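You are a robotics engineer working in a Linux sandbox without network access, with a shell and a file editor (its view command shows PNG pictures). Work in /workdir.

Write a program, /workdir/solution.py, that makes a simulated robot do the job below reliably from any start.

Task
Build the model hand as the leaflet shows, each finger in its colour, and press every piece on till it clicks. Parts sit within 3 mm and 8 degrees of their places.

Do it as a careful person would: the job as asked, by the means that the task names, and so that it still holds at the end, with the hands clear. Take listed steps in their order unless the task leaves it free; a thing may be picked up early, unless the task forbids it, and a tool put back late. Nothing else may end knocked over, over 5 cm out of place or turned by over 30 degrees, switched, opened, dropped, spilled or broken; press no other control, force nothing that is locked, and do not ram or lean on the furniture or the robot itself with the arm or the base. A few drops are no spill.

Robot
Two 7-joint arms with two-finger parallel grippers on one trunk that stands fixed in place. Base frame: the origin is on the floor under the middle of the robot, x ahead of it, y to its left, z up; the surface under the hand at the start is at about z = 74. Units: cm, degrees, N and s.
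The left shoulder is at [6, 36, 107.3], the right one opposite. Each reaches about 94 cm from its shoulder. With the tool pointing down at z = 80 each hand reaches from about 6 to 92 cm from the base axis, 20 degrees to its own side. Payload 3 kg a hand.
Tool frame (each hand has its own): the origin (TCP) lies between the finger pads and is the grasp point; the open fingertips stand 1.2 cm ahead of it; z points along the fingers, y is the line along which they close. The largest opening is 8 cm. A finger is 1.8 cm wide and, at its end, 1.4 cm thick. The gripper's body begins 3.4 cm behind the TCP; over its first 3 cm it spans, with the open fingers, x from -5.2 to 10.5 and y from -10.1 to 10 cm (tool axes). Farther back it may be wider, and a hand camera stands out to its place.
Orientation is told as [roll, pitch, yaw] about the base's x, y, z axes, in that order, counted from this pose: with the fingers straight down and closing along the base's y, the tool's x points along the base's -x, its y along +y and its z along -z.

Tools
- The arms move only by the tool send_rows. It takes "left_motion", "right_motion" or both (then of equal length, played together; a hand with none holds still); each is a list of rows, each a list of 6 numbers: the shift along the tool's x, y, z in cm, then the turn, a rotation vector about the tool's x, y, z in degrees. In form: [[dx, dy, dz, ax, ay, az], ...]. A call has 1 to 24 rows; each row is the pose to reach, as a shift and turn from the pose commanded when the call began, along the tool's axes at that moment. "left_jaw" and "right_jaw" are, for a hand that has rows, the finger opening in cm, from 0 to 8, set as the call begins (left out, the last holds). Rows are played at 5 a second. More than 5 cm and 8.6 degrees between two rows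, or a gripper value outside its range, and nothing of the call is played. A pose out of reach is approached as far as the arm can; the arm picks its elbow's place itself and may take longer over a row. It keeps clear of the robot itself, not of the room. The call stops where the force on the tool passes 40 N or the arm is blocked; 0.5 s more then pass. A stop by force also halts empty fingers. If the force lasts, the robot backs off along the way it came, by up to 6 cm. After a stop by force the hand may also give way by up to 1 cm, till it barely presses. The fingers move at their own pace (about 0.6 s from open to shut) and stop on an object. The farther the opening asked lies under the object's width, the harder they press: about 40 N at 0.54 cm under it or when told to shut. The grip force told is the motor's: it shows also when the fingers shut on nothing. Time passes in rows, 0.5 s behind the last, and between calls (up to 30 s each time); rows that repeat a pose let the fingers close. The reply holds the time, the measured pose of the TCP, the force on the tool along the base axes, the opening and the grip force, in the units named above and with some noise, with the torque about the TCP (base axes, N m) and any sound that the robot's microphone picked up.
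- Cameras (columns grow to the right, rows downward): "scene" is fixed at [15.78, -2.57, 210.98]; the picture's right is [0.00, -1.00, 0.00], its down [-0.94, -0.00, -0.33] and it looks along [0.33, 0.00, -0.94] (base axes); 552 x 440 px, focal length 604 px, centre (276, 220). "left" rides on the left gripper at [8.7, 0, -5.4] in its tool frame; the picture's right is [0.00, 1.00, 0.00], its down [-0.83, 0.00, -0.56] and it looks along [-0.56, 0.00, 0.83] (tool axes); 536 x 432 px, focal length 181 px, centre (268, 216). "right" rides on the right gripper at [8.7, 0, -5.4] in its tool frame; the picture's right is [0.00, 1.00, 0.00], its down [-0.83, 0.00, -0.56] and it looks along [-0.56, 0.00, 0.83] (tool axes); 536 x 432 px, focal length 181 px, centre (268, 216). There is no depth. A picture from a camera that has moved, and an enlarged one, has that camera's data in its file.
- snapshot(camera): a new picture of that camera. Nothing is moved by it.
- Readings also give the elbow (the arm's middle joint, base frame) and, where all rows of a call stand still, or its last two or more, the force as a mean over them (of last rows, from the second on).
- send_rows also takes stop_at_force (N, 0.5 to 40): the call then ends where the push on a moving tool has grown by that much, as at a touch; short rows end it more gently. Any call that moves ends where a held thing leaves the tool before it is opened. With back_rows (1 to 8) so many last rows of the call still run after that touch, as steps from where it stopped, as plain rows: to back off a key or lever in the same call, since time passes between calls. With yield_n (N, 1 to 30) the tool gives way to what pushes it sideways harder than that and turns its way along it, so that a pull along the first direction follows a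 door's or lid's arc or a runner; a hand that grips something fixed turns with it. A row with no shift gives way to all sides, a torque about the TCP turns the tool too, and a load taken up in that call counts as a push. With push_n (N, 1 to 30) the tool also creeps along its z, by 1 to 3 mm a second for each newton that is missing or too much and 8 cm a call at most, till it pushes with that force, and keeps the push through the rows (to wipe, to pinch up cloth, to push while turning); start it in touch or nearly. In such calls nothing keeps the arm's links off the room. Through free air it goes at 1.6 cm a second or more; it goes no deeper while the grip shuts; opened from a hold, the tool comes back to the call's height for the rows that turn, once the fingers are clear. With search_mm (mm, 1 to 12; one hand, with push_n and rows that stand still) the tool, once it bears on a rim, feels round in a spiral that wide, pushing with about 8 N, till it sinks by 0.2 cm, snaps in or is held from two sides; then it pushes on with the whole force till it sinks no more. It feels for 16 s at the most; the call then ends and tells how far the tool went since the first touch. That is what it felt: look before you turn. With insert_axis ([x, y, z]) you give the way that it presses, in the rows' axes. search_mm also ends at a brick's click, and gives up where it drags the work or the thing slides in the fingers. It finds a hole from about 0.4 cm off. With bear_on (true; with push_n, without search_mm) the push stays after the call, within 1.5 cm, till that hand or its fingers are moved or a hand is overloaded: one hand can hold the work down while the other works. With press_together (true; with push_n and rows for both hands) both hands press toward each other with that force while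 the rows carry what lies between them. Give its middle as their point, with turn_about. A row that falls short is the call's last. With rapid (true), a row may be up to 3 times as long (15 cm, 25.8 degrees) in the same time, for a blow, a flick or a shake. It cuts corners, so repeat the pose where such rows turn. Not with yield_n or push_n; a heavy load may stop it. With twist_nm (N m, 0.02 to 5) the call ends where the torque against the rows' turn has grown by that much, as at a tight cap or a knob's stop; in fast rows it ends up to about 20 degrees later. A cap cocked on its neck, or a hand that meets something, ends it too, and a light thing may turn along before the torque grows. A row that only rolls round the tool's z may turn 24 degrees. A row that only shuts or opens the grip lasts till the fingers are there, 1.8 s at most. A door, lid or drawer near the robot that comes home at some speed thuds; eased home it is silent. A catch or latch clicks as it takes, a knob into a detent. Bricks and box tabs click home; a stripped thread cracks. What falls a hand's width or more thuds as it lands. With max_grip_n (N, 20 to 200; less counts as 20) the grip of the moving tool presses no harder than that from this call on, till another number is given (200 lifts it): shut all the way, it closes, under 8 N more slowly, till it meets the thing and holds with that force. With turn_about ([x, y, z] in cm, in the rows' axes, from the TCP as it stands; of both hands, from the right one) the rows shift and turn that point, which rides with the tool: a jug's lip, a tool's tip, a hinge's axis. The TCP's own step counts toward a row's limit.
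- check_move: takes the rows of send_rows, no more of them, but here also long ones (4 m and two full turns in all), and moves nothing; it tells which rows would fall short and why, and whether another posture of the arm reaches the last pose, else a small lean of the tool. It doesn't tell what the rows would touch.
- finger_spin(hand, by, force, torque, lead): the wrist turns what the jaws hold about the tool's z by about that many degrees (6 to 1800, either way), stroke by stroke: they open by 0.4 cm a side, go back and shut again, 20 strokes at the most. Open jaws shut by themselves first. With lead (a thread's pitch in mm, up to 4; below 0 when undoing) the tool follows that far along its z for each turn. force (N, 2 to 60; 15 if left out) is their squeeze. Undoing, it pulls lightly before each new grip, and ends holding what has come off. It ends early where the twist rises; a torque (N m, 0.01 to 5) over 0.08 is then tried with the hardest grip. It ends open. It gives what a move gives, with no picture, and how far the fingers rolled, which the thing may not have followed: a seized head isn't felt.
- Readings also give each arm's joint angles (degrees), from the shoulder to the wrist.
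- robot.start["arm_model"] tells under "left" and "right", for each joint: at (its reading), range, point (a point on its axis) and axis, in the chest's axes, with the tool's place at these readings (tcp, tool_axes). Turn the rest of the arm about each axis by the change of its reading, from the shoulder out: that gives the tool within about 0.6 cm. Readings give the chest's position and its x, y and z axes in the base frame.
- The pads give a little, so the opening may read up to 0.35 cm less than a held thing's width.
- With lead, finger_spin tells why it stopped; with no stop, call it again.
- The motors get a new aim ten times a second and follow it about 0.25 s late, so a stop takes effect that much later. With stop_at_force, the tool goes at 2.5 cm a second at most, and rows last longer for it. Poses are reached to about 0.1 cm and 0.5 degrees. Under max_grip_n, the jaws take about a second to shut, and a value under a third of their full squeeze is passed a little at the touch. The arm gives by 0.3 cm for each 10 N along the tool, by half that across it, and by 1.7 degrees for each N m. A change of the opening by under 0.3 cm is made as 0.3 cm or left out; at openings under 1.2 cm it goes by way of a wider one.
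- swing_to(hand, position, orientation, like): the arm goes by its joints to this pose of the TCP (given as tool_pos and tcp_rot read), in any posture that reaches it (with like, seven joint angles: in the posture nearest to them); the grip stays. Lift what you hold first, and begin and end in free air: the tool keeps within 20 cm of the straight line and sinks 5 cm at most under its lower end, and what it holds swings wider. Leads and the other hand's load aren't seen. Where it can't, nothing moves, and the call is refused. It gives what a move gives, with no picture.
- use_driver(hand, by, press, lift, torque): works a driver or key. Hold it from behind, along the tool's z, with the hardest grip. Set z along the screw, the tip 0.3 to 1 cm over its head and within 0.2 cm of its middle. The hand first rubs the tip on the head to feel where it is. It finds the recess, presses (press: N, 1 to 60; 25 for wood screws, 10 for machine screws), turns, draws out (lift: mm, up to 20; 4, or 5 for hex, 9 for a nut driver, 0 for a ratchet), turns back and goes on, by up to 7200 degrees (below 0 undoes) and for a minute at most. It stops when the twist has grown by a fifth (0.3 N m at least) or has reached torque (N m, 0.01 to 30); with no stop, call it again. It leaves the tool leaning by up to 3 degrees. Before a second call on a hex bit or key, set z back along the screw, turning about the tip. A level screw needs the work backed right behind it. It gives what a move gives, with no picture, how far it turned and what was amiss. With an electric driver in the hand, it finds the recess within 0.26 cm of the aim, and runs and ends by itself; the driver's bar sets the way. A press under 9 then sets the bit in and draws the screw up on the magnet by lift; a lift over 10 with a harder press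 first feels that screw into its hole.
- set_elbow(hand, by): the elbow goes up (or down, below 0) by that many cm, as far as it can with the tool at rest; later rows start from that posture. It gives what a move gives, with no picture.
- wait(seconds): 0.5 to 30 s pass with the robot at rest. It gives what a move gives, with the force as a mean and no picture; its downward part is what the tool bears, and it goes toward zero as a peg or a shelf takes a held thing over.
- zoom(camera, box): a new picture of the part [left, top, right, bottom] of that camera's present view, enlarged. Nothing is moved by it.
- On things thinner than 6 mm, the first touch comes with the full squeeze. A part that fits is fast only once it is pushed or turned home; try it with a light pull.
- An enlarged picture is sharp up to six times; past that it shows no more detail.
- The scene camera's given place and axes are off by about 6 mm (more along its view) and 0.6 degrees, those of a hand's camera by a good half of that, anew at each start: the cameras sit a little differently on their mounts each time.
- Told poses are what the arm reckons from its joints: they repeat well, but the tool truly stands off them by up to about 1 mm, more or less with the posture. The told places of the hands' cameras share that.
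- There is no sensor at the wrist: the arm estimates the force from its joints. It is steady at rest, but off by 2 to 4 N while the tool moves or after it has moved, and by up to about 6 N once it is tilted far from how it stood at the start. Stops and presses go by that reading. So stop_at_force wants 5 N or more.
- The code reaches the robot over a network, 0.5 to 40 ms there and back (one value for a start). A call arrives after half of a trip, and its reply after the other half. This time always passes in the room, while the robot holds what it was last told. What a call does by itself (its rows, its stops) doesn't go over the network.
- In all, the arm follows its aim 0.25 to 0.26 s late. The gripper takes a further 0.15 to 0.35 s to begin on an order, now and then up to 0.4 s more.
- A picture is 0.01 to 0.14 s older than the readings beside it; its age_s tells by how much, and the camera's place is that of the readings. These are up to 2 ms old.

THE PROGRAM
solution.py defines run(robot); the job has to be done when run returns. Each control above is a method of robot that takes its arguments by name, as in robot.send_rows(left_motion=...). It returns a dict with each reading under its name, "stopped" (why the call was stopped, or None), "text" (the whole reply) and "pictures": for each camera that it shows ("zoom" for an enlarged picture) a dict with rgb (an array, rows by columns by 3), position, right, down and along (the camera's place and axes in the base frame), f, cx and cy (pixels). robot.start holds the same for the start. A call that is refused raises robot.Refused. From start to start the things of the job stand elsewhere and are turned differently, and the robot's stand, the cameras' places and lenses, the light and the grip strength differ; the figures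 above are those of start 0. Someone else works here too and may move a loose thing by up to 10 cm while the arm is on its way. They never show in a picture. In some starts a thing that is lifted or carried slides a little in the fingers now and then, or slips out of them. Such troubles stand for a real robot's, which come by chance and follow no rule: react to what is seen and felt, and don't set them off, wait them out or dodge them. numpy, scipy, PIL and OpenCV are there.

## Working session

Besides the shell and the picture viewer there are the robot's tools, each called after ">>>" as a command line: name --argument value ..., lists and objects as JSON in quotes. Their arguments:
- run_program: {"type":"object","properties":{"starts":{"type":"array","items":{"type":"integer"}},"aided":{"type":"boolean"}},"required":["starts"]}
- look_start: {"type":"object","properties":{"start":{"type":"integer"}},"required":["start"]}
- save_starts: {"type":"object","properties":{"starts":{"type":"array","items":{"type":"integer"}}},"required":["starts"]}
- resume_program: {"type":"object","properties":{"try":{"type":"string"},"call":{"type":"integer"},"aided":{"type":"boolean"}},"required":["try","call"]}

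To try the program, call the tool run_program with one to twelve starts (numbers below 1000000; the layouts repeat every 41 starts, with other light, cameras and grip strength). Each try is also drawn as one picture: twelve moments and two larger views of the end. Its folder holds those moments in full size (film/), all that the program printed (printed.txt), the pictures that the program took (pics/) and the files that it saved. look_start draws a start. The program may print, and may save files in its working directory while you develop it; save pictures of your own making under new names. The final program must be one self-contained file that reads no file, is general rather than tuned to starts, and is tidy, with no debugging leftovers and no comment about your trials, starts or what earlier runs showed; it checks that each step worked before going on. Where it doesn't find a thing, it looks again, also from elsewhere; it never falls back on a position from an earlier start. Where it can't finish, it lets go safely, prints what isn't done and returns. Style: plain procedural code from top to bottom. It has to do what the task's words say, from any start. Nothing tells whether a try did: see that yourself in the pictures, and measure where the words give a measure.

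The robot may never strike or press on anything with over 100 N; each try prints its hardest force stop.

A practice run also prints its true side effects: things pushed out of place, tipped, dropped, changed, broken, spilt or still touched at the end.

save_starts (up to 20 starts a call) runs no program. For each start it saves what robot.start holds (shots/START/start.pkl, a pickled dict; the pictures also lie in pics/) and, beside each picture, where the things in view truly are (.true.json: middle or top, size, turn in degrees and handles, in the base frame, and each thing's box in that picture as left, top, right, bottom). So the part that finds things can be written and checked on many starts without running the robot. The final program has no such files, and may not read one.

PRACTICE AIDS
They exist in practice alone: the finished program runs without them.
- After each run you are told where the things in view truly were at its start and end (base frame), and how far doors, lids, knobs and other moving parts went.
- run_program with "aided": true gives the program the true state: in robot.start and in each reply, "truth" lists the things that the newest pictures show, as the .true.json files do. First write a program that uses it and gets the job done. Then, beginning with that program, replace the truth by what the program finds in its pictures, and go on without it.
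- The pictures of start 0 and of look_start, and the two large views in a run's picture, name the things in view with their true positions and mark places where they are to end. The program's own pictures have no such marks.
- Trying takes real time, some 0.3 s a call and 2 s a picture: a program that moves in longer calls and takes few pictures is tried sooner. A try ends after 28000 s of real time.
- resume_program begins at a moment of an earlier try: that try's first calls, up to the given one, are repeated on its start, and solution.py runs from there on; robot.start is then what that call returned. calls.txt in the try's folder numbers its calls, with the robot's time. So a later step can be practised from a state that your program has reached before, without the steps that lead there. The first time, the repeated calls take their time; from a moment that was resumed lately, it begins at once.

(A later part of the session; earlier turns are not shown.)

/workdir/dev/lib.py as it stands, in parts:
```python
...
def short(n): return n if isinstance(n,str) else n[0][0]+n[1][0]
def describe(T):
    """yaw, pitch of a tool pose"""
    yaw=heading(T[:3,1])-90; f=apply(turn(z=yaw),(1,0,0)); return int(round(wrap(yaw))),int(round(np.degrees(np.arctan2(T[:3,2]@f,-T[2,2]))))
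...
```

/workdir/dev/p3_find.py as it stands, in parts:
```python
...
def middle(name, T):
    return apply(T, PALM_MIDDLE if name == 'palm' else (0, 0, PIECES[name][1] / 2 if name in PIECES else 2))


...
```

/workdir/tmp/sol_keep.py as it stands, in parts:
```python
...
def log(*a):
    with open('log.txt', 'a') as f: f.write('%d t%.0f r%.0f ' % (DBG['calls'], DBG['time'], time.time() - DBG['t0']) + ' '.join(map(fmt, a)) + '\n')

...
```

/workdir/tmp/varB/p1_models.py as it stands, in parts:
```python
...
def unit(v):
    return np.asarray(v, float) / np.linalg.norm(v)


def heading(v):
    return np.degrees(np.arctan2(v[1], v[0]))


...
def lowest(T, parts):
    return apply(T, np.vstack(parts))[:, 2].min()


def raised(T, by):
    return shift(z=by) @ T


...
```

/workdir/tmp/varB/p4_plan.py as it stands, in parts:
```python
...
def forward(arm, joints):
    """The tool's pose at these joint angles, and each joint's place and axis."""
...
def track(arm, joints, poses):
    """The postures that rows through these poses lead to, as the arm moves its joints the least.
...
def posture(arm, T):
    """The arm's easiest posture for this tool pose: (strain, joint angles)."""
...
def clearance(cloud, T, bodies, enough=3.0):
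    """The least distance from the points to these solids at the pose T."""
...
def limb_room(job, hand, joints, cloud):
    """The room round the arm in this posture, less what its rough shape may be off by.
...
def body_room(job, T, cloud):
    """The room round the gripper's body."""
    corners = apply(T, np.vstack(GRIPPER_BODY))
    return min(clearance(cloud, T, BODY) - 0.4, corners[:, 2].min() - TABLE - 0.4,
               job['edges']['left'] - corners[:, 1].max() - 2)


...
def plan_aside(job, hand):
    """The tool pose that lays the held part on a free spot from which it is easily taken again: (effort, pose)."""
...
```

```bash
cd /workdir; awk '$1>=385 && $1<=415' runs/050_start641/log.txt | cut -c1-220 | head -40; echo; awk '$1>=432' runs/050_start641/log.txt | cut -c1-220 | tail -8; echo;  grep -a -v " send \| route \|share\|surveyed" runs/050_start638/log.txt | awk '$1>745' | cut -c1-200 | head -24
```

```text
385 t516 r866 sight 0.68 [-0.25 -0.01 -0.03] [-0.01 -0.    0.  ] ((stand [42.92 10.04 77.77] 0 0 err [-0.08 -0.06 -0.03] 0.00 0))
385 t516 r866 grip (yellow middle) 0.80 1 [-0.02  0.   -0.05] [-0.   -1.3  -0.01] ((ym [42.03  9.88 96.82] 74 1 err [-0.07 -0.02  0.02] -104.00 1))
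386 t518 r870 send right 4 {} [42.43  9.91 95.9 ] off [0.03 0.2 ] 1.67 [  -2   54   52   88   14   91 -122] ()
387 t520 r876 send right 9 {stop_at_force:12} [42.44  9.97 94.89] off [0.79 0.18] 1.67 [  -1   54   52   88   14   91 -123] (stopped in row 8 (right hand): the force on the tool changed by as much as was asked; the comma
387 t520 r876 lowered 0 0 [0.02 0.03 0.24]
388 t522 r882 send right 8 {push_n:22 insert_axis:(0.90 -0.00 0.43)} [42.51 10.02 94.61] off [0.29 0.32] 1.67 [  -1   55   51   87   14   91 -123] (heard: snap)
388 t522 r882 pressed (yellow middle) (168 65) [ 0.09  0.08 -0.04] True
389 t523 r885 send right 2 {} [42.49 10.01 94.61] off [0.1  0.12] 1.67 [  -1   55   51   87   14   91 -123] ()
390 t524 r887 send right 2 {} [42.4   9.95 94.63] off [0.03 0.21] 1.67 [  -1   55   51   88   14   90 -123] ()
391 t525 r890 send right 1 {right_jaw:2.97} [42.39  9.96 94.67] off [0.04 0.11] 2.96 [  -1   55   52   88   14   90 -123] ()
392 t526 r891 send right 3 {} [42.32  9.84 98.76] off [0.92 0.48] 2.96 [  -3   51   54   88   16   93 -121] ()
392 t526 r891 STEP 7
392 t526 r891 plan (green middle) 43.29 (left (-164 -24) 3.20)
392 t526 r891 route right roll -58 room 2 z 101 1 ok
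394 t528 r892 send right 2 {} [ 42.29   9.86 101.27] off [0.04 0.  ] 2.96 [  -3   50   55   87   17   95 -119] ()
395 t532 r894 send right 18 {} [ 54.19 -33.95 107.03] off [0.2 0.3] 2.96 [ -35  -13   36  131    9   61 -115] ()
395 t532 r895 route left roll -69 room 2 z 90 1 ok
397 t536 r897 send left 16 {} [52.51 27.58 89.61] off [0.08 0.3 ] 7.96 [  39    4  -34  150  -58    8 -102] ()
398 t537 r898 send left 3 {} [52.62 27.45 84.57] off [0.1  0.43] 7.96 [ 43  16 -40 145 -74  -1 -83] ()
399 t537 r900 route left roll 0 room 2 z 82 1 ok
401 t538 r902 send left 3 {} [51.13 32.38 81.68] off [0.09 0.31] 7.96 [  24   20  -26  137 -121   -3  -41] ()
402 t538 r903 share (0.97)
402 t538 r903 share ()
402 t538 r903 inspected (green middle) 1.00 [0.13 1.48] ((gm [51.52 31.43 74.87] -74 90 err [ 0.02 -0.07 -0.03] -74.00 89))
402 t538 r903 plan (green middle) 44.06 (left (-164 -24) 3.20)
403 t540 r904 send left 1 {left_jaw:3.20} [51.13 32.38 81.67] off [0.01 0.1 ] 3.23 [  24   20  -26  137 -121   -3  -41] ()
403 t540 r904 route left roll 0 room 2 z 81 1 ok
405 t541 r905 send left 2 {} [51.49 31.45 80.59] off [0.06 0.32] 3.23 [  24   22  -25  136 -120   -2  -41] ()
406 t542 r906 send left 2 {} [51.61 31.43 78.11] off [0.07 0.35] 3.23 [  14   25  -14  133 -129    2  -32] ()
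407 t544 r908 send left 3 {stop_at_force:12} [51.58 31.39 75.64] off [0.07 0.39] 3.23 [  10   29   -9  132 -133    5  -29] ()
408 t545 r910 send left 1 {left_jaw:0.00} [51.57 31.4  75.63] off [0.02 0.  ] 1.67 [  10   29   -9  132 -133    5  -29] ()
408 t545 r910 picked (green middle) 0.07 1.67 1.80
409 t546 r911 send left 2 {} [51.59 31.4  78.66] off [0.04 0.  ] 1.67 [  16   24  -16  134 -126    1  -35] ()
409 t546 r911 seat (green middle) 31.64 (180 66)
409 t546 r911 route left roll -16 room -0.30 z 124 1 [  31   20  -33  138 -111   -4  -51]
409 t546 r911 route left roll 344 room -0.30 z 124 1 [  31   20  -33  138 -111   -4  -51]
409 t546 r911 detour left 1.50
409 t546 r911 swing left 1.50 [44.83 10.07 93.81] ([  5  10   0 135   0  35 -35] [   5   10    0  135    0   35 -159] [  16   10  -11  135    3   35 -161])
410 t548 r914 send left 3 {} [51.58 31.41 81.66] off [0.01 0.1 ] 1.67 [  26   21  -28  138 -115   -2  -46] ()
411 t548 r914 REFUSED swing_to it found no way there; nothing moved

432 t560 r938 REFUSED swing_to it found no way there; nothing moved
432 t560 r938 route left roll 54 room 2 z 84 1 ok
434 t561 r940 send left 2 {} [51.56 31.43 84.18] off [0.05 0.  ] 1.67 [ 44  19 -47 143 -96  -7 -65] ()
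435 t564 r945 send left 12 {} [ 54.01  34.05 106.98] off [0.06 0.28] 1.67 [  24  -12  -21  132   -5   60 -104] ()

747 t940 r1297 inspected (red knuckle) 1.00 [0.28 2.72] ((rk [69.69  0.42 75.07] -28 90 err [0.09 0.02 0.07] -28.00 89))
747 t940 r1297 TROUBLE (red knuckle) it is not where it was seen
747 t940 r1297 fetch:1682 < add_part:1887 < do_step:1947
769 t955 r1333 plan (red knuckle) 180.56 (right (62 20) 3.60)
775 t969 r1344 inspected (red knuckle) 1.00 [0.17 4.15] ((rk [69.44  0.32 75.07] -28 90 err [-0.16 -0.08  0.07] -28.00 89))
775 t969 r1345 plan (red knuckle) 245.77 (right (62 0) 3.60)
783 t978 r1354 picked (red knuckle) 0.07 2.00 2.20
785 t980 r1357 seat (red knuckle) inf False
785 t980 r1357 aside (red knuckle) False
785 t980 r1357 TROUBLE (red knuckle) there is no free spot to lay it on
785 t980 r1357 set_aside:1718 < add_part:1892 < do_step:1947
785 t980 r1358 aside (red knuckle) False
785 t980 r1358 TROUBLE (red knuckle) there is no free spot to lay it on
785 t980 r1358 set_aside:1718 < do_step:1938
785 t980 r1358 aside (red knuckle) False
```

```bash
cd /workdir; cat dev/p4*.py
```

```text
# ---------------------------------------------------------------- reach and room

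# The arm: from each joint's frame to the next, the joints' ranges, and the part of these that plans keep to.
LINKS = [shift(), turn(x=-90), shift(y=-31.6) @ turn(x=90), shift(8.25) @ turn(x=90),
         shift(-8.25, 38.4) @ turn(x=-90), turn(x=90) @ turn(z=180), shift(8.8) @ turn(x=90) @ turn(z=180)]
RANGES = np.array([(-164, 164), (-99, 99), (-164, 164), (6, 174), (-164, 164), (-33, 179), (-209, 119)])
EASY = np.array([(-60, 90), (-93, 93), (-70, 70), (12, 168), (-135, 135), (-10, 173), (-197, 107)])
# Postures, all but the last joint, with the tool upright over the arm's own side of the table: low and high.
HOMES = [(5, 10, 0, 135, 0, 35), (5, -10, 0, 130, 0, 60)]
NEVER = (np.inf, None)
REGRIP = 200


def spare_of(joints, ranges):
    return np.minimum(joints - ranges[:, 0], ranges[:, 1] - joints).min(-1)


def strain_of(joints):
    """How awkward a posture is: twisted, stretched, folded, with the elbow far out, or near the end of a range."""
    elbow_out = -31.6 * np.sin(np.radians(joints[..., :2])).prod(-1)
    return (abs(joints - (15, 0, 0, 0, 0, 0, 0)) @ (0.2, 0, 0.4, 0, 0.1, 0, 0) + 3 * np.maximum(0, elbow_out - 6)
            + 4 * np.maximum(0, abs(joints[..., 3] - 102) - 47) + 4 * np.maximum(0, 16 - spare_of(joints, EASY)))


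def forward(arm, joints):
    """The tool's pose at these joint angles, and each joint's place and axis."""
    T, points, axes = shift(*arm['shoulder']), [], []
    side = arm['side']
    for link, angle, sign in zip(LINKS, joints, -np.array([side, -1, side, 1, side, 1, side])):
        T = T @ link @ turn(z=sign * angle)
        points.append(T[:3, 3])
        axes.append(sign * T[:3, 2])
    return T @ shift(z=20.7), np.array(points), np.array(axes)


def track(arm, joints, poses):
    """The postures that rows through these poses lead to, as the arm moves its joints the least.
    They end where it can't follow."""
    postures, least = [], min(3, spare_of(joints, RANGES) - 0.5)
    for goal in poses:
        for share in (0.3, 0.5, 1, 1):
            T, points, axes = forward(arm, joints)
            J = np.c_[np.cross(axes, T[:3, 3] - points) / 100, axes]
            error = np.r_[np.degrees(goal - T)[:3, 3] / 100, turn_of(goal @ np.linalg.inv(T))]
            joints = joints + share * J @ np.linalg.solve(J.T @ J + 1e-5 * np.eye(6), error)
        if spare_of(joints, RANGES) < least or np.linalg.norm(error) > 0.5:
            break
        postures.append(joints)
    return postures


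def posture(arm, T):
    """The arm's easiest posture for this tool pose: (strain, joint angles)."""
    mirror = -arm['side']
    q7 = mirror * np.radians(np.arange(*EASY[6], 3))[:, None]
    z6 = T[:3, 2]
    x6 = np.cos(q7) * T[:3, 0] - np.sin(q7) * T[:3, 1]
    y6 = np.sin(q7) * T[:3, 0] + np.cos(q7) * T[:3, 1]
    span = T[:3, 3] - 20.7 * z6 + 8.8 * x6 - arm['shoulder']
    found = []
    with np.errstate(invalid='ignore'):
        bend = ((span ** 2).sum(1, keepdims=True) - 32.66 ** 2 - 39.276 ** 2) / (2 * 32.66 * 39.276)
        q4 = np.radians(26.76) + np.arccos(bend)
        across = 8.25 * np.cos(q4) - 31.6 * np.sin(q4) - 8.25
        along = 8.25 * np.sin(q4) + 31.6 * np.cos(q4) + 38.4
        a, b = span @ z6[:, None], -(span * x6).sum(1, keepdims=True)
        for branch in (1, -1):
            q6 = (np.arctan2(b, a) + branch * np.arccos(along / np.hypot(a, b)) + np.pi / 2) % (2 * np.pi) - np.pi / 2
            z4 = np.cos(q6) * z6 - np.sin(q6) * x6
            x4 = (span - along * z4) / across
            y4 = np.cross(z4, x4)
            q5 = np.arctan2(-(y6 * x4).sum(1), (y6 * y4).sum(1))
            z3, x3 = np.cos(q4) * z4 - np.sin(q4) * x4, np.sin(q4) * z4 + np.cos(q4) * x4
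            for lean in (1, -1):
                q1, q3 = np.arctan2(lean * z3[:, 1], lean * z3[:, 0]), np.arctan2(lean * y4[:, 2], -lean * x3[:, 2])
                q2 = lean * np.arccos(z3[:, 2])
                found.append(np.c_[mirror * q1, q2, mirror * q3, q4, mirror * q5, q6, mirror * q7])
        found = np.degrees(np.vstack(found))
        found = found[spare_of(found, EASY) > 0]
    return (strain_of(found).min(), found[strain_of(found).argmin()]) if len(found) else NEVER


def limbs_at(arm, joints):
    """The middles of balls that cover the elbow, the wrist and the forearm, which bulges to one side of the wrist."""
    T, points, axes = forward(arm, joints)
    forearm = np.linspace(points[3], points[4], 9)
    bulge = forearm[4:] - arm['side'] * np.outer((2.5, 4.5, 6, 7, 7.5), axes[5])
    elbow = [points[3] + 4 * axes[3], points[3] - 4 * axes[3]]
    return np.vstack([forearm, bulge, *elbow, apply(T, [(0, 0, -23.5), (0, 0, -19)])])


def surface(parts, step):
    """Points spread over the faces of these convex parts."""
    points = []
    for part in parts:
        for a, b, c in part[ConvexHull(part).simplices]:
            count = int(max(map(np.linalg.norm, (b - a, c - b, a - c))) / step * 1.5) + 1
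            i, j = np.tril_indices(count + 1)
            points.append(a + np.outer(i / count, b - a) + np.outer(j / count, c - b))
    points = np.vstack(parts + points)
    return points[np.unique(np.rint(points / step), axis=0, return_index=True)[1]]


def solids(parts):
    """Each convex part as its corners and the planes of its faces."""
    return [(part, np.unique(ConvexHull(part).equations.round(4), axis=0)) for part in parts]


CLOUDS = {name: surface(parts, 0.25 if name in PIECES else 1.5 if name == 'leaflet' else 0.4)
          for name, parts in SHAPES.items()}
GRIPPER_CLOUD = surface(GRIPPER_BODY + finger_shape(8), 1.0)
BODY = solids(GRIPPER_BODY)
BALL = 6 * Rotation.create_group('I').apply(unit((1, 2, 3)))


def rest_pose(hand):
    return tool_pose((54, 34 * SIDE[hand], 107), -110 * SIDE[hand])


def camera_at(eye, yaw, slant):
    """The tool pose that has the camera at eye, looking along yaw and by slant off straight down."""
    return tool_pose(eye, yaw, slant - 34.2) @ shift(*-MOUNT[:3, 3])


def gripper_cloud(T, name=None, grip=None):
    """Points on a gripper at this pose and on what it holds."""
    return np.vstack([apply(T, GRIPPER_CLOUD)] + ([apply(T @ grip, CLOUDS[name])] if name else []))


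def obstacles(job, hand, without=()):
    """Points on the things that this hand must keep off, and on the other hand at rest."""
    cloud = np.vstack([apply(T, CLOUDS[name]) for name, T in job['things'].items() if name not in without]
                      + [gripper_cloud(rest_pose(OTHER[hand]))])
    return cloud[cloud[:, 2] > TABLE + 0.1]


def clearance(cloud, T, bodies, enough=3.0):
    """The least distance from the points to these solids at the pose T."""
    corners = apply(T, np.vstack([part for part, _ in bodies]))
    near = cloud[cloud[:, 2] > corners[:, 2].min() - enough]
    near = near[((near > corners.min(0) - enough) & (near < corners.max(0) + enough)).all(1)]
    local = (near - T[:3, 3]) @ T[:3, :3]
    for part, faces in bodies:
        close = local[((local > part.min(0) - enough) & (local < part.max(0) + enough)).all(1)]
        enough = (close @ faces[:, :3].T + faces[:, 3]).max(1).min(initial=enough)
    return enough


def limb_room(job, hand, joints, cloud):
    """The room round the arm in this posture, less what its rough shape may be off by.
    It also keeps out of the other arm's resting place."""
    limbs = limbs_at(job[hand], joints)
    high = cloud[cloud[:, 2] > limbs[:, 2].min() - 11][::5]
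    return min(cdist(high, limbs).min(initial=np.inf), limbs[:, 2].min() - TABLE,
               job['edges']['left'] - limbs[:, 1].max() - 1,
               cdist(job[OTHER[hand]]['resting'], limbs).min() - 6) - 7.5


def body_room(job, T, cloud):
    """The room round the gripper's body."""
    corners = apply(T, np.vstack(GRIPPER_BODY))
    return min(clearance(cloud, T, BODY) - 0.4, corners[:, 2].min() - TABLE - 0.4,
               job['edges']['left'] - corners[:, 1].max() - 2)


def effort(job, hand, T, cloud, fingers, beat=np.inf):
    """The arm's strain at this tool pose plus a charge for little room; inf if it can't be done or can't beat that."""
    strain, joints = posture(job[hand], T)
    if strain >= beat or posture(job[hand], raised(T, 5))[1] is None:
        return np.inf
    tips = lowest(T, [part for part, _ in fingers])
    room = min(clearance(cloud[cloud[:, 2] > tips - 0.08], T, fingers, 1.0), body_room(job, T, cloud),
               limb_room(job, hand, joints, cloud))
    return strain + 150 * max(0, 1 - room / 0.8) ** 2 + 300 * (room < 0.05) if room > -0.15 else np.inf


# ---------------------------------------------------------------- choosing grips

# Charges for a grip on a piece: by its angle off square, the tool's pitch, and how far it is off the best spot.
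SKEWS = {0: 0, 15: 38, 30: 75, 45: 450, 60: 400, 75: 110, 90: 80}
PITCHES = {-45: 0, -35: 4, -24: 8, 0: 18, 20: 26, -52: 400, -40: 400, -30: 400, -12: 400}
ASIDES = {0: 0, -0.5: 35, 0.5: 35, -1: 400, 1: 400}


def seatable(name, grip, leeway=0.0):
    """Whether a part held in this pose (in the tool frame) can be pressed home; leeway (cm) widens the limits."""
    tcp = np.linalg.inv(grip)[:3, 3]
    lean = np.degrees(np.arccos(np.clip(-grip[2, 2], -1, 1))) - 50 * leeway
    if name == 'palm':
        return abs(grip[1, 1]) > 0.98 and lean < 32 and abs(tcp[0]) < 1.8 + 3 * leeway and tcp[2] > 4.5
    return (abs(grip[1, 2]) < 0.1 and lean < 72 and 0.9 - leeway < tcp[2] < PIECES[name][1] + 0.3 + leeway
            and np.hypot(*tcp[:2]) < 1.25 + leeway)


def plan_watch(job, hand, name, T):
    """Where this hand's camera looks along the closing line of the other, as that seats a part at the pose T.
    Gives (effort, pose)."""
    point = apply(places(job['site'])[name], (0, 0, 2.3))
    eye = point + 27 * T[:3, 1] * np.sign(T[1, 1]) * SIDE[hand] + 4 * T[:3, 2] * (1, 1, 0)
    eye[2] += 4 if name in PIECES else 16
    poses = {off: camera_at(eye, heading(point - eye) + off, 62 if abs(off) <= 12 else 76)
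             for off in range(-36, 37, 12)}
    return min(((1.5 * abs(off) + posture(job[hand], pose)[0], pose) for off, pose in poses.items()), key=rating)


def plan_seat(job, hand, name, grip, like=None):
    """The easiest tool pose, if possible like a given one, that has the held part in its place: (effort, pose)."""
    if not seatable(name, grip, 0.2):
        return NEVER
    model = places(job['site'])
    earlier = dict(itertools.takewhile(lambda part: part[0] != name, model.items()))
    cloud = obstacles(with_things(job, earlier), hand, [name, 'model'])
    cloud = cloud[cloud[:, 2] > TABLE + 2.5]
    width = 2.4 if name == 'palm' else 1.85 * PIECES[name][0]
    fingers = solids(finger_shape(width + 1.3, 0.65))
    best = NEVER
    spin = heading((np.linalg.inv(grip))[:3, 1]) - 90
    for yaw in [spin] if name == 'palm' else sorted(range(-180, 180, 6), key=lambda yaw: abs(wrap(2 * yaw))):
        T = model[name] @ turn(z=yaw - spin) @ np.linalg.inv(grip)
        charge = abs(wrap(2 * (yaw - spin * (name == 'palm')))) / 4 if like is None else 4 * apart(T, like)[1]
        cost = charge + effort(job, hand, T, cloud, fingers, best[0] - charge)
        if cost < best[0]:
            best = min(best, (cost + max(0, plan_watch(job, OTHER[hand], name, T)[0] - 40), T), key=rating)
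    return best


def from_above(point, yaw, pitch):
    """Tool poses with the pads' middle over this point and the fingertips just above the table or a board.
    Each comes with the depth of its bite."""
    T = tool_pose(point, yaw, pitch) @ shift(z=-0.3)
    T = raised(T, TABLE + 0.15 - lowest(T, finger_shape(0)))
    bites = {level: point[2] - TABLE - level for level in (0, 0.9, 1.8, 3.2)}
    return [(raised(T, level), bite) for level, bite in bites.items() if 0.55 < bite < 2.1]


def piece_grips(name, pose, most):
    """Ways to take a piece, across it, askew or by its ends: (charge, tool pose), with charges up to the most."""
    _, length, peg_radius = PIECES[name]
    standing = pose[2, 2] > 0.9
    for way, pitch, aside in itertools.product(range(0, 360, 15), PITCHES, ASIDES):
        askew, yaw = 0 if standing else abs(wrap(2 * way)) // 2, heading(pose[:3, 2]) + way
        charge = SKEWS[askew] + PITCHES[pitch] + ASIDES[aside]
        if charge < most and (askew < 45 or abs(aside) < 1):
            overall = length + PEG * bool(peg_radius) * (askew > 45)
            centre = np.clip(length - PEG, 1.4, 2.2) if askew == 0 else overall / 2
            for T, bite in from_above(apply(pose, (0, 0, centre)) + apply(turn(z=yaw), (aside, 0, 0)), yaw, pitch):
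                yield charge + 80 * max(0, 0.75 - bite), T
                if charge + 400 < most:
                    yield charge + 400, raised(T, bite - 0.55)


def palm_grips(pose):
    """Ways to take the palm: by its faces if it stands, by the thumb if it lies."""
    if pose[2, 2] > 0.7:
        spots = [(0, 6.7), (-1.5, 6.7), (1.5, 6.7), (0, 7.2), (-3.6, 6.7), (3.6, 6.2)]
        for (x, z), yaw, pitch in itertools.product(spots, (0, 180), range(-60, 61, 15)):
            for askew in (0, -15, 15, -30, 30) if abs(x) > 3 else (0,):
                charge = 10 * abs(x) + abs(pitch) / 2 + 30 * abs(z - 6.7) + 5 * abs(askew)
                yield charge, pose @ tool_pose((x, 0, z), yaw + askew, pitch)
    else:
        along = heading(pose[:3, :3] @ (np.cos(np.radians(25)), 0, -np.sin(np.radians(25))))
        for yaw in (along, along + 180):
            for pitch, out in itertools.product((0, 20, -20, -35, -45), (0, 0.35)):
                for T, bite in from_above(apply(pose, (-7.25 - out, 0, 3.4)), yaw, pitch):
                    yield abs(pitch) / 2 + 60 * out + 100 * max(0, 1.1 - bite), T


def stand_grips(pose):
    for yaw in (0, 180):
        for pitch in (0, -15, 15, -30):
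            yield abs(pitch), pose @ tool_pose((0, 0, 5.2), yaw, pitch)


def plan_grip(job, name, hands, most=400):
    """The best way to take a part, among those charged less than the most: (effort, {hand, tool, opening, width}).
    Reaching across the model is charged, and so is a grip from which the part can't be seated."""
    pose = job['things'][name]
    own = apply(pose, CLOUDS[name])
    ways = piece_grips(name, pose, most) if name in PIECES else {'stand': stand_grips, 'palm': palm_grips}[name](pose)
    ways = [(charge, name == 'stand' or seatable(name, np.linalg.inv(T) @ pose), T) for charge, T in ways]
    ways = sorted(((charge + REGRIP * (not direct), direct, T) for charge, direct, T in ways), key=rating)
    best = NEVER
    hands = [hand for hand in hands if SIDE[hand] * pose[1, 3] > -18]
    for hand in sorted(hands, key=lambda hand: -SIDE[hand] * pose[1, 3]):
        others = obstacles(job, hand, [name])
        across = 3 * max(0, SIDE[hand] * (job['site'] - pose)[1, 3]) if job['built'] else 0
        for charge, direct, T in ways:
            if charge >= min(most, best[0] - across - 10):
                break
            charge += across + 150 * sum(hand == tried['hand'] and np.all(np.less(apart(T, tried['tool']), (1.2, 20)))
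                                         for tried in job['failed'])
            local = apply(np.linalg.inv(T), own)
            between = (abs(local[:, 0]) < 1.2) & (abs(local[:, 1]) < 3) & (local[:, 2] < 1.3)
            width = np.ptp(local[between, 1])
            centre = local[between, 1].min() + width / 2
            T = T @ shift(y=centre)
            beside = own[abs(local[:, 1] - centre) > width / 2 + 0.4]
            for spare in (0.7, 0.35) if clearance(own, T, BODY) > 0.4 else ():
                fingers = solids(finger_shape(width + 2 * spare, spare))
                cost = charge + 120 * (0.7 - spare) + effort(job, hand, T, others, fingers, best[0] - charge)
                if cost < best[0] and clearance(beside, T, fingers) > 0.08:
                    if direct and name != 'stand':
                        seating = plan_seat(job, hand, name, np.linalg.inv(T) @ pose)[0]
                        cost += np.interp(seating, (40, 90, 140), (0, 50, REGRIP + 20))
                    if cost < best[0]:
                        best = cost, {'hand': hand, 'tool': T, 'opening': width + 2 * spare, 'width': width}
    return best


def with_things(job, things):
    """The job as it would be with these things at these poses."""
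    return dict(job, things={**job['things'], **things})


def plan_site(job, hand, grip):
    """Where to build: the thumb toward the robot, away from other things, and far enough from the table's edge
    that a piece which slips stays on the table. Gives (effort, pose)."""
    cloud = obstacles(job, hand, ['stand'])
    fixed = obstacles(job, hand, ['stand', *PIECES])
    base, fingers = solids(STAND_BASE), solids(finger_shape(5))
    loose = np.array([middle(name, T)[:2] for name, T in job['things'].items() if name in PIECES or name == 'palm'])
    best = NEVER
    for x, y in np.mgrid[39:53, -10:11:2].reshape(2, -1).T:
        site = shift(x, y, TABLE)
        beyond = np.linalg.norm(np.maximum(abs(loose - (x, y)) - (7, 5), 0), axis=1)
        cost = 3 * abs(x - 48) + 2 * abs(y) + (np.maximum(0, 10 - beyond) ** 2).sum()
        cost += 100 * (clearance(cloud, site, base) < 1) + 50 * max(0, job['edges']['near'] + 21 - x)
        if cost < best[0] and x - 9 > job['edges']['near'] and clearance(fixed, site, base) > 1:
            best = min(best, (cost + effort(job, hand, site @ np.linalg.inv(grip), fixed, fingers), site), key=rating)
    return best


def plan_aside(job, hand):
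    """The tool pose that lays the held part on a free spot from which it is easily taken again: (effort, pose)."""
    name, grip = job[hand]['load'], job[hand]['grip']
    if name == 'stand':
        return 0, job['site'] @ np.linalg.inv(grip)
    up = grip[:3, 2]
    if name == 'palm' and abs(grip[1, 1]) < 0.7:
        up = -np.sign(grip[2, 1]) * grip[:3, 1]
    elif name in PIECES and up[2] > -0.85:
        up = apply(turn(y=-np.clip(np.degrees(np.arctan(up[2] / (up[0] + 1e-9))), -20, 45)), (0, 0, -1))
    level = turning(up, (0, 0, 1))
    level = turn(z=-heading((level @ grip)[:3, 2 if name in PIECES else 0])) @ level
    level = shift(*-middle(name, level @ grip)[:2]) @ level
    level = raised(level, TABLE - min(lowest(level @ grip, SHAPES[name]), lowest(level, finger_shape(0)) - 0.1))
    future = with_things(job, {'model': job['site']})
    cloud, fingers = obstacles(future, hand), solids(finger_shape(job[hand]['gap'] + 1.4))
    spots = np.mgrid[job['edges']['near'] + 9:72:3, 2:42:3].reshape(2, -1).T * (1, SIDE[hand])
    room = cKDTree(cloud[cloud[:, 2] < TABLE + 25, :2]).query(spots)[0] - (3 if name in PIECES else 7)
    cramped = np.maximum(0, 45 - np.linalg.norm(spots - job[hand]['shoulder'][:2], axis=1))
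    charges = 10 * np.maximum(0, 6 - room) + 4 * cramped + np.linalg.norm(spots - (56, 20 * SIDE[hand]), axis=1)
    best = NEVER
    for k in [k for k in np.argsort(charges) if room[k] > 0.5][:12]:
        inward = heading(job[hand]['shoulder'][:2] - spots[k])
        for extra in (0, 35, -35, 70, -70):
            T = shift(*spots[k]) @ turn(z=inward + extra) @ level
            cost = charges[k] + effort(job, hand, T, cloud, fingers, best[0] - charges[k])
            if cost + 10 < best[0]:
                again = plan_grip(with_things(future, {name: T @ grip}), name, [hand], REGRIP)[0]
                best = min(best, (cost + min(again, 500), T), key=rating)
        if best[0] < charges[k] + 80:
            break
    return best


def plan_slide(job, hand, centre):
    """Offsets, a step apart, that take the lying palm round the other things to where it can be gripped.
    If it starts close to something, they end once it is clear of that."""
    pose, shoulder = job['things']['palm'], job[hand]['shoulder']
    rest_of = {name: T for name, T in job['things'].items() if name != 'palm'}
    heights = np.where(open_table(job['edges'], rest_of['leaflet']), np.minimum(height_map(rest_of) - TABLE, 3), 3)
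    offsets = np.dstack([*np.mgrid[-22:23, -22:23], np.zeros((45, 45))])
    points = offsets[:, :, None] + apply(pose, CLOUDS['palm'][::4])
    close = heights_at(ndimage.binary_dilation(heights > 0.2, iterations=5), points).mean(2)
    reach, thumb_reach = (np.linalg.norm((offsets + point - shoulder)[..., :2], axis=2)
                          for point in (centre, apply(pose, (-7, 0, 3))))
    toll = 1 + 200 * close + 2000 * heights_at(heights, points).mean(2) + 99 * (reach > max(82, reach[22, 22] + 0.5))
    costs = np.where(offsets.any(2), np.inf, 0)
    for _ in range(40):
        costs = np.minimum(costs, ndimage.minimum_filter(costs, 3) + toll)
    charges = np.where((offsets % 3).any(2) | (costs == 0), np.inf, costs + 4 * np.maximum(0, thumb_reach - 72))
    best = NEVER
    for cell in sorted(np.ndindex(45, 45), key=charges.__getitem__):
        if charges[cell] + 50 < best[0]:
            grip = plan_grip(with_things(job, {'palm': shift(*offsets[cell]) @ pose}), 'palm', [hand])[0]
            best = min(best, (charges[cell] + min(1600, grip) / 4, cell), key=rating)
    path = [best[1]]
    while costs[path[0]]:
        steps = np.linalg.norm(offsets - offsets[path[0]], axis=2)
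        path.insert(0, np.unravel_index(np.where(steps < 1.5, costs + steps / 100, np.inf).argmin(), costs.shape))
    clear = [k for k, cell in enumerate(path) if close[cell] == 0]
    count = clear[0] + 3 if clear and close[path[0]] > 0.02 else 23
    log('slide', best[0], offsets[best[1]], len(path), count, [round(toll[c]) for c in path])  # dbg
    return [offsets[cell] for cell in path[:min(23, count)]]


def plan_drag(job, hand):
    """Tool poses, a row apart, in which the shut fingertips slide the lying palm."""
    pose, shoulder = job['things']['palm'], job[hand]['shoulder']
    centre = apply(pose, PALM_MIDDLE + (0.7, 1.2 * np.sign(pose[2, 1]), 0))
    path = plan_slide(job, hand, centre)
    cloud, fingers, best = obstacles(job, hand, ['palm']), solids(finger_shape(0)), NEVER
    for inward, extra, pitch in itertools.product((0, 1.5, 2.7), (0, -20, 20), (-15, -30, -45, -55)):
        spot = centre + inward * unit((shoulder - centre) * (1, 1, 0))
        T = tool_pose(spot, heading(shoulder - centre) + extra, pitch) @ shift(0.9, 0, -1.2)
        cost = 15 * inward + max(effort(job, hand, shift(*offset) @ T, cloud, fingers, best[0])
                                 for offset in path[::3] + path[-1:])
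        best = min(best, (cost, [shift(*offset) @ T for offset in path]), key=rating)
    return best[1]


def plan_handover(job, giver):
    """Tool poses in the air for the giver and the taker of the palm, the easiest first."""
    taker, grip = OTHER[giver], job[giver]['grip']
    clouds = {hand: obstacles(job, hand) for hand in SIDE}
    clouds = {hand: cloud[cloud[:, 2] < TABLE + 35] for hand, cloud in clouds.items()}
    flat = turn(x=-90 * np.sign(grip[2, 1])) @ shift(*-PALM_MIDDLE)
    fingers, found = solids(finger_shape(6)), []
    takes = [tool_pose((x, 0, 6.9), yaw, pitch)
             for x, lean in ((0.5, 20), (1.5, 28)) for yaw, pitch in ((180, lean), (0, -lean))]
    takes = [T for T in takes if clearance(gripper_cloud(np.linalg.inv(grip)), T, BODY + fingers) > 0.8][:2]
    for x, y, lean, yaw in itertools.product((50, 60), (-10, 0, 10), (0, 25, 50), range(0, 360, 15)):
        pose = shift(x, y, 101) @ turn(x=-SIDE[giver] * lean) @ turn(z=yaw) @ flat
        give = pose @ np.linalg.inv(grip)
        give_strain, give_joints = posture(job[giver], give)
        for take in (pose @ T for T in takes if give_strain < 100):
            strain, joints = posture(job[taker], take)
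            strain = max(strain, posture(job[taker], take @ shift(z=-7))[0])
            if strain < 100 and cdist(limbs_at(job[taker], joints), limbs_at(job[giver], give_joints)).min() > 20:
                found.append((give_strain + strain, give, take))
    return [(give, take) for _, give, take in sorted(found, key=rating)[:40]
            if effort(job, giver, give, clouds[giver], fingers) < 100
            and effort(job, taker, take, np.vstack([clouds[taker], gripper_cloud(give)]), fingers) < 150]
```

```bash
cd /workdir; cat > tmp/d1.py <<'E'
exec(open('/workdir/dev/lib.py').read())
job=pickle.load(open('/workdir/runs/050_start638/t785.pkl','rb'))[0]
hand='right'; print(job['edges'],job[hand]['grip'],job[hand]['gap'],len(job['failed']))
for n,T in job['things'].items(): print(short(n),middle(n,T).round(1),round(heading(T[:3,0])),end='; ')
print()
import inspect as I
old=effort
def effort(job,hand,T,cloud,fingers,beat=np.inf):
    r=old(job,hand,T,cloud,fingers,beat); s,j=posture(job[hand],T)
    if N[0]<14 and j is not None:
        tips=lowest(T,[p for p,_ in fingers]); print(T[:3,3],describe(T),'strain %.0f'%s,'f %.2f b %.2f l %.2f'%(clearance(cloud[cloud[:,2]>tips-0.08],T,fingers,1.0),body_room(job,T,cloud),limb_room(job,hand,j,cloud)),r); N[0]+=1
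    return r
N=[0]
print(plan_aside(job,hand))
E
python tmp/d1.py
```

```text
{'near': np.float64(21.75), 'left': np.float64(58.25), 'right': np.float64(-62.25)} [[-0.    0.    1.   -2.07]
 [-0.01 -1.    0.   -0.  ]
 [ 1.   -0.01  0.    0.22]
 [ 0.    0.    0.    1.  ]] 2.0 5
leaflet [82.   4.5 76. ] 0; long board [62.9 16.5 76. ] 90; short board [ 58.6 -32.1  76. ] 68; rack [ 76.5 -24.9  76. ] 90; rt [55.1 13.8 75. ] 177; om [ 70.5 -31.1  74.9] 85; ot [48.7  6.7 74.8] -14; ok [71.9 30.9 75. ] 91; yk [ 88.5 -22.7  75. ] -139; yt [ 75.8 -40.1  74.9] 126; ym [56.4 28.3 74.9] -168; gk [ 57.1 -41.4  75.4] 24; gm [77.4 22.2 74.9] -32; gt [50.1 36.  75. ] 50; bk [ 53.3 -26.9  74.9] 67; bm [ 50.  -19.   74.8] -175; bt [48.5 11.2 74.8] 84; stand [48.2 -6.2 76. ] 0; palm [47.5 -6.2 84.7] 0; 
[ 63.22 -14.2   75.32] (21, 0) strain 2 f 1.00 b 2.32 l -3.39 inf
[ 63.43 -14.47  75.32] (56, 0) strain 1 f 1.00 b 1.88 l -3.26 inf
[ 63.2  -13.86  75.32] (-14, 0) strain 2 f 1.00 b 1.28 l -3.54 inf
[ 63.76 -14.57  75.32] (91, 0) strain 1 f 1.00 b 2.32 l -3.21 inf
[ 63.38 -13.57  75.32] (-49, 0) strain 2 f 1.00 b 1.27 l -4.03 inf
[ 66.22 -11.22  75.32] (22, 0) strain 2 f 1.00 b 1.56 l -3.62 inf
[ 66.44 -11.48  75.32] (57, 0) strain 2 f 1.00 b 1.12 l -3.39 inf
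[ 66.19 -10.87  75.32] (-13, 0) strain 2 f 1.00 b 2.56 l -3.74 inf
[ 66.77 -11.57  75.32] (92, 0) strain 2 f 1.00 b 2.32 l -3.12 inf
[ 66.36 -10.58  75.32] (-48, 0) strain 2 f 1.00 b 2.60 l -3.68 inf
[ 66.21 -14.19  75.32] (20, 0) strain 1 f 1.00 b 1.99 l -2.10 inf
[ 66.42 -14.47  75.32] (55, 0) strain 1 f 1.00 b 1.12 l -1.89 inf
[ 66.2  -13.85  75.32] (-15, 0) strain 2 f 1.00 b 2.60 l -2.26 inf
[ 66.75 -14.57  75.32] (90, 0) strain 1 f 1.00 b 2.32 l -1.71 inf
(inf, None)
```

```bash
cd /workdir; grep -ah "TROUBLE" runs/04[4-9]*/log.txt runs/050*/log.txt | sed -E 's/^[0-9]+ t[0-9]+ r[0-9]+ TROUBLE (\([a-z ]+\)|palm|stand|last check) //' | sort | uniq -c | sort -rn; cat > tmp/d2.py <<'E'
exec(open('/workdir/dev/lib.py').read())
job=pickle.load(open('/workdir/runs/050_start641/t411.pkl','rb'))[0]; arm=job['left']
for goal in ((5,10,0,135,0,35,-35),(5,10,0,135,0,35,-46)):
    P=np.array([forward(arm,j)[0][:3,3] for j in np.linspace(arm['joints'],goal,13)])
    d=unit(P[-1]-P[0]); print(P[:,2].round(1),np.linalg.norm(np.cross(P-P[0],d),axis=1).round(0))
T=arm['tool']
for dz in (1,2,3,4): print(dz,np.round(track(arm,arm['joints'],[raised(T,dz*k) for k in range(1,12//dz+1)])).astype(int).tolist()[::4//dz if dz<3 else 1])
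E
python tmp/d2.py
```

```text
     32 it slipped out of the fingers
     14 it is not where it was seen
     12 it doesn't show on the table
      9 it doesn't click home
      7 no way there for the left hand
      7 it found no way there; nothing moved
      6 the fingers shut without it
      5 the fingers met something on the way down
      2 there is no free spot to lay it on
      1 it meets something before it is down
      1 it doesn't show in the fingers as it should
[81.6 82.6 83.6 84.6 85.5 86.3 87.1 87.7 88.1 88.5 88.8 89.2 89.6] [0. 1. 2. 3. 4. 4. 4. 4. 4. 3. 3. 1. 0.]
[81.6 82.6 83.6 84.6 85.5 86.3 87.1 87.7 88.1 88.5 88.8 89.2 89.6] [0. 1. 2. 3. 4. 4. 4. 4. 4. 3. 3. 1. 0.]
1 [[32, 20, -34, 139, -109, -4, -53], [40, 10, -43, 149, -74, 0, -91], [39, 0, -39, 153, -60, 8, -107]]
2 [[39, 19, -42, 141, -101, -6, -61], [41, 7, -43, 151, -69, 1, -97], [40, -3, -41, 154, -58, 10, -109]]
3 []
4 []
```

```bash
cd /workdir; grep -a -c " swung " runs/04[4-9]*/log.txt runs/050*/log.txt | awk -F: '{s+=$2} END{print s" swings"}'; grep -a -l "no way there for" runs/04[4-9]*/log.txt runs/050*/log.txt; grep -a -l "REFUSED swing" runs/*/log.txt; python - <<'E'
import glob,re
rows=[]
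for f in glob.glob('/workdir/runs/04[4-9]*/log.txt')+glob.glob('/workdir/runs/050*/log.txt'):
    last={}
    L=open(f,errors='ignore').read().split('\n')
    for i,l in enumerate(L):
        if ' swung ' in l and ' send ' in L[i-1]:
            m=re.search(r'send (\w+) .*\} \[(.*?)\] off.*\] [\d.]+ \[(.*?)\]',L[i-1])
            if m: rows.append((float(m.group(2).split()[2]),m.group(1),m.group(2),' '.join(m.group(3).split()),' '.join(re.search(r'swung \[(.*?)\]',l).group(1).split())))
rows.sort(); print(len(rows)); [print(r) for r in rows[:5]]
rows.sort(key=lambda r:-abs(int(r[3].split()[4]))); [print(r) for r in rows[:8]]
E
grep -a -m1 -o "surveyed {[^}]*}" runs/050_start641/log.txt
```

```text
783 swings
runs/044_start436/log.txt
runs/016_start8/log.txt
runs/050_start641/log.txt
261
(81.57, 'left', '51.36 40.98 81.57', '34 22 -28 142 100 5 -84', '5 10 0 135 0 35 -93')
(81.64, 'left', '63.64 35.15 81.64', '-8 31 1 117 53 46 48', '5 10 0 135 0 35 45')
(84.57, 'left', '47.92 39.54 84.57', '53 14 -43 150 95 3 -75', '5 10 0 135 0 35 -87')
(87.04, 'left', '67.97 19.73 87.04', '-20 32 33 118 -35 21 -140', '5 10 0 135 0 35 -145')
(87.61, 'left', '62.26 34.99 87.61', '-32 34 47 117 110 -27 35', '5 10 0 135 0 35 55')
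(93.84, 'right', ' 42.92 -27.1   93.84', '19 -13 8 158 125 -3 61', '5 10 0 135 0 35 61')
(87.61, 'left', '62.26 34.99 87.61', '-32 34 47 117 110 -27 35', '5 10 0 135 0 35 55')
(81.57, 'left', '51.36 40.98 81.57', '34 22 -28 142 100 5 -84', '5 10 0 135 0 35 -93')
(84.57, 'left', '47.92 39.54 84.57', '53 14 -43 150 95 3 -75', '5 10 0 135 0 35 -87')
(89.5, 'right', ' 57.19 -31.5   89.5 ', '84 57 -83 129 67 65 -28', '5 10 0 135 0 35 16')
(89.54, 'right', ' 56.97 -31.53  89.54', '83 48 -80 130 60 58 14', '5 10 0 135 0 35 54')
(89.52, 'right', ' 57.07 -31.47  89.52', '82 45 -78 130 57 55 -67', '5 10 0 135 0 35 -29')
(81.64, 'left', '63.64 35.15 81.64', '-8 31 1 117 53 46 48', '5 10 0 135 0 35 45')
surveyed {near:21.50 left:63.25 right:-57.25}
```

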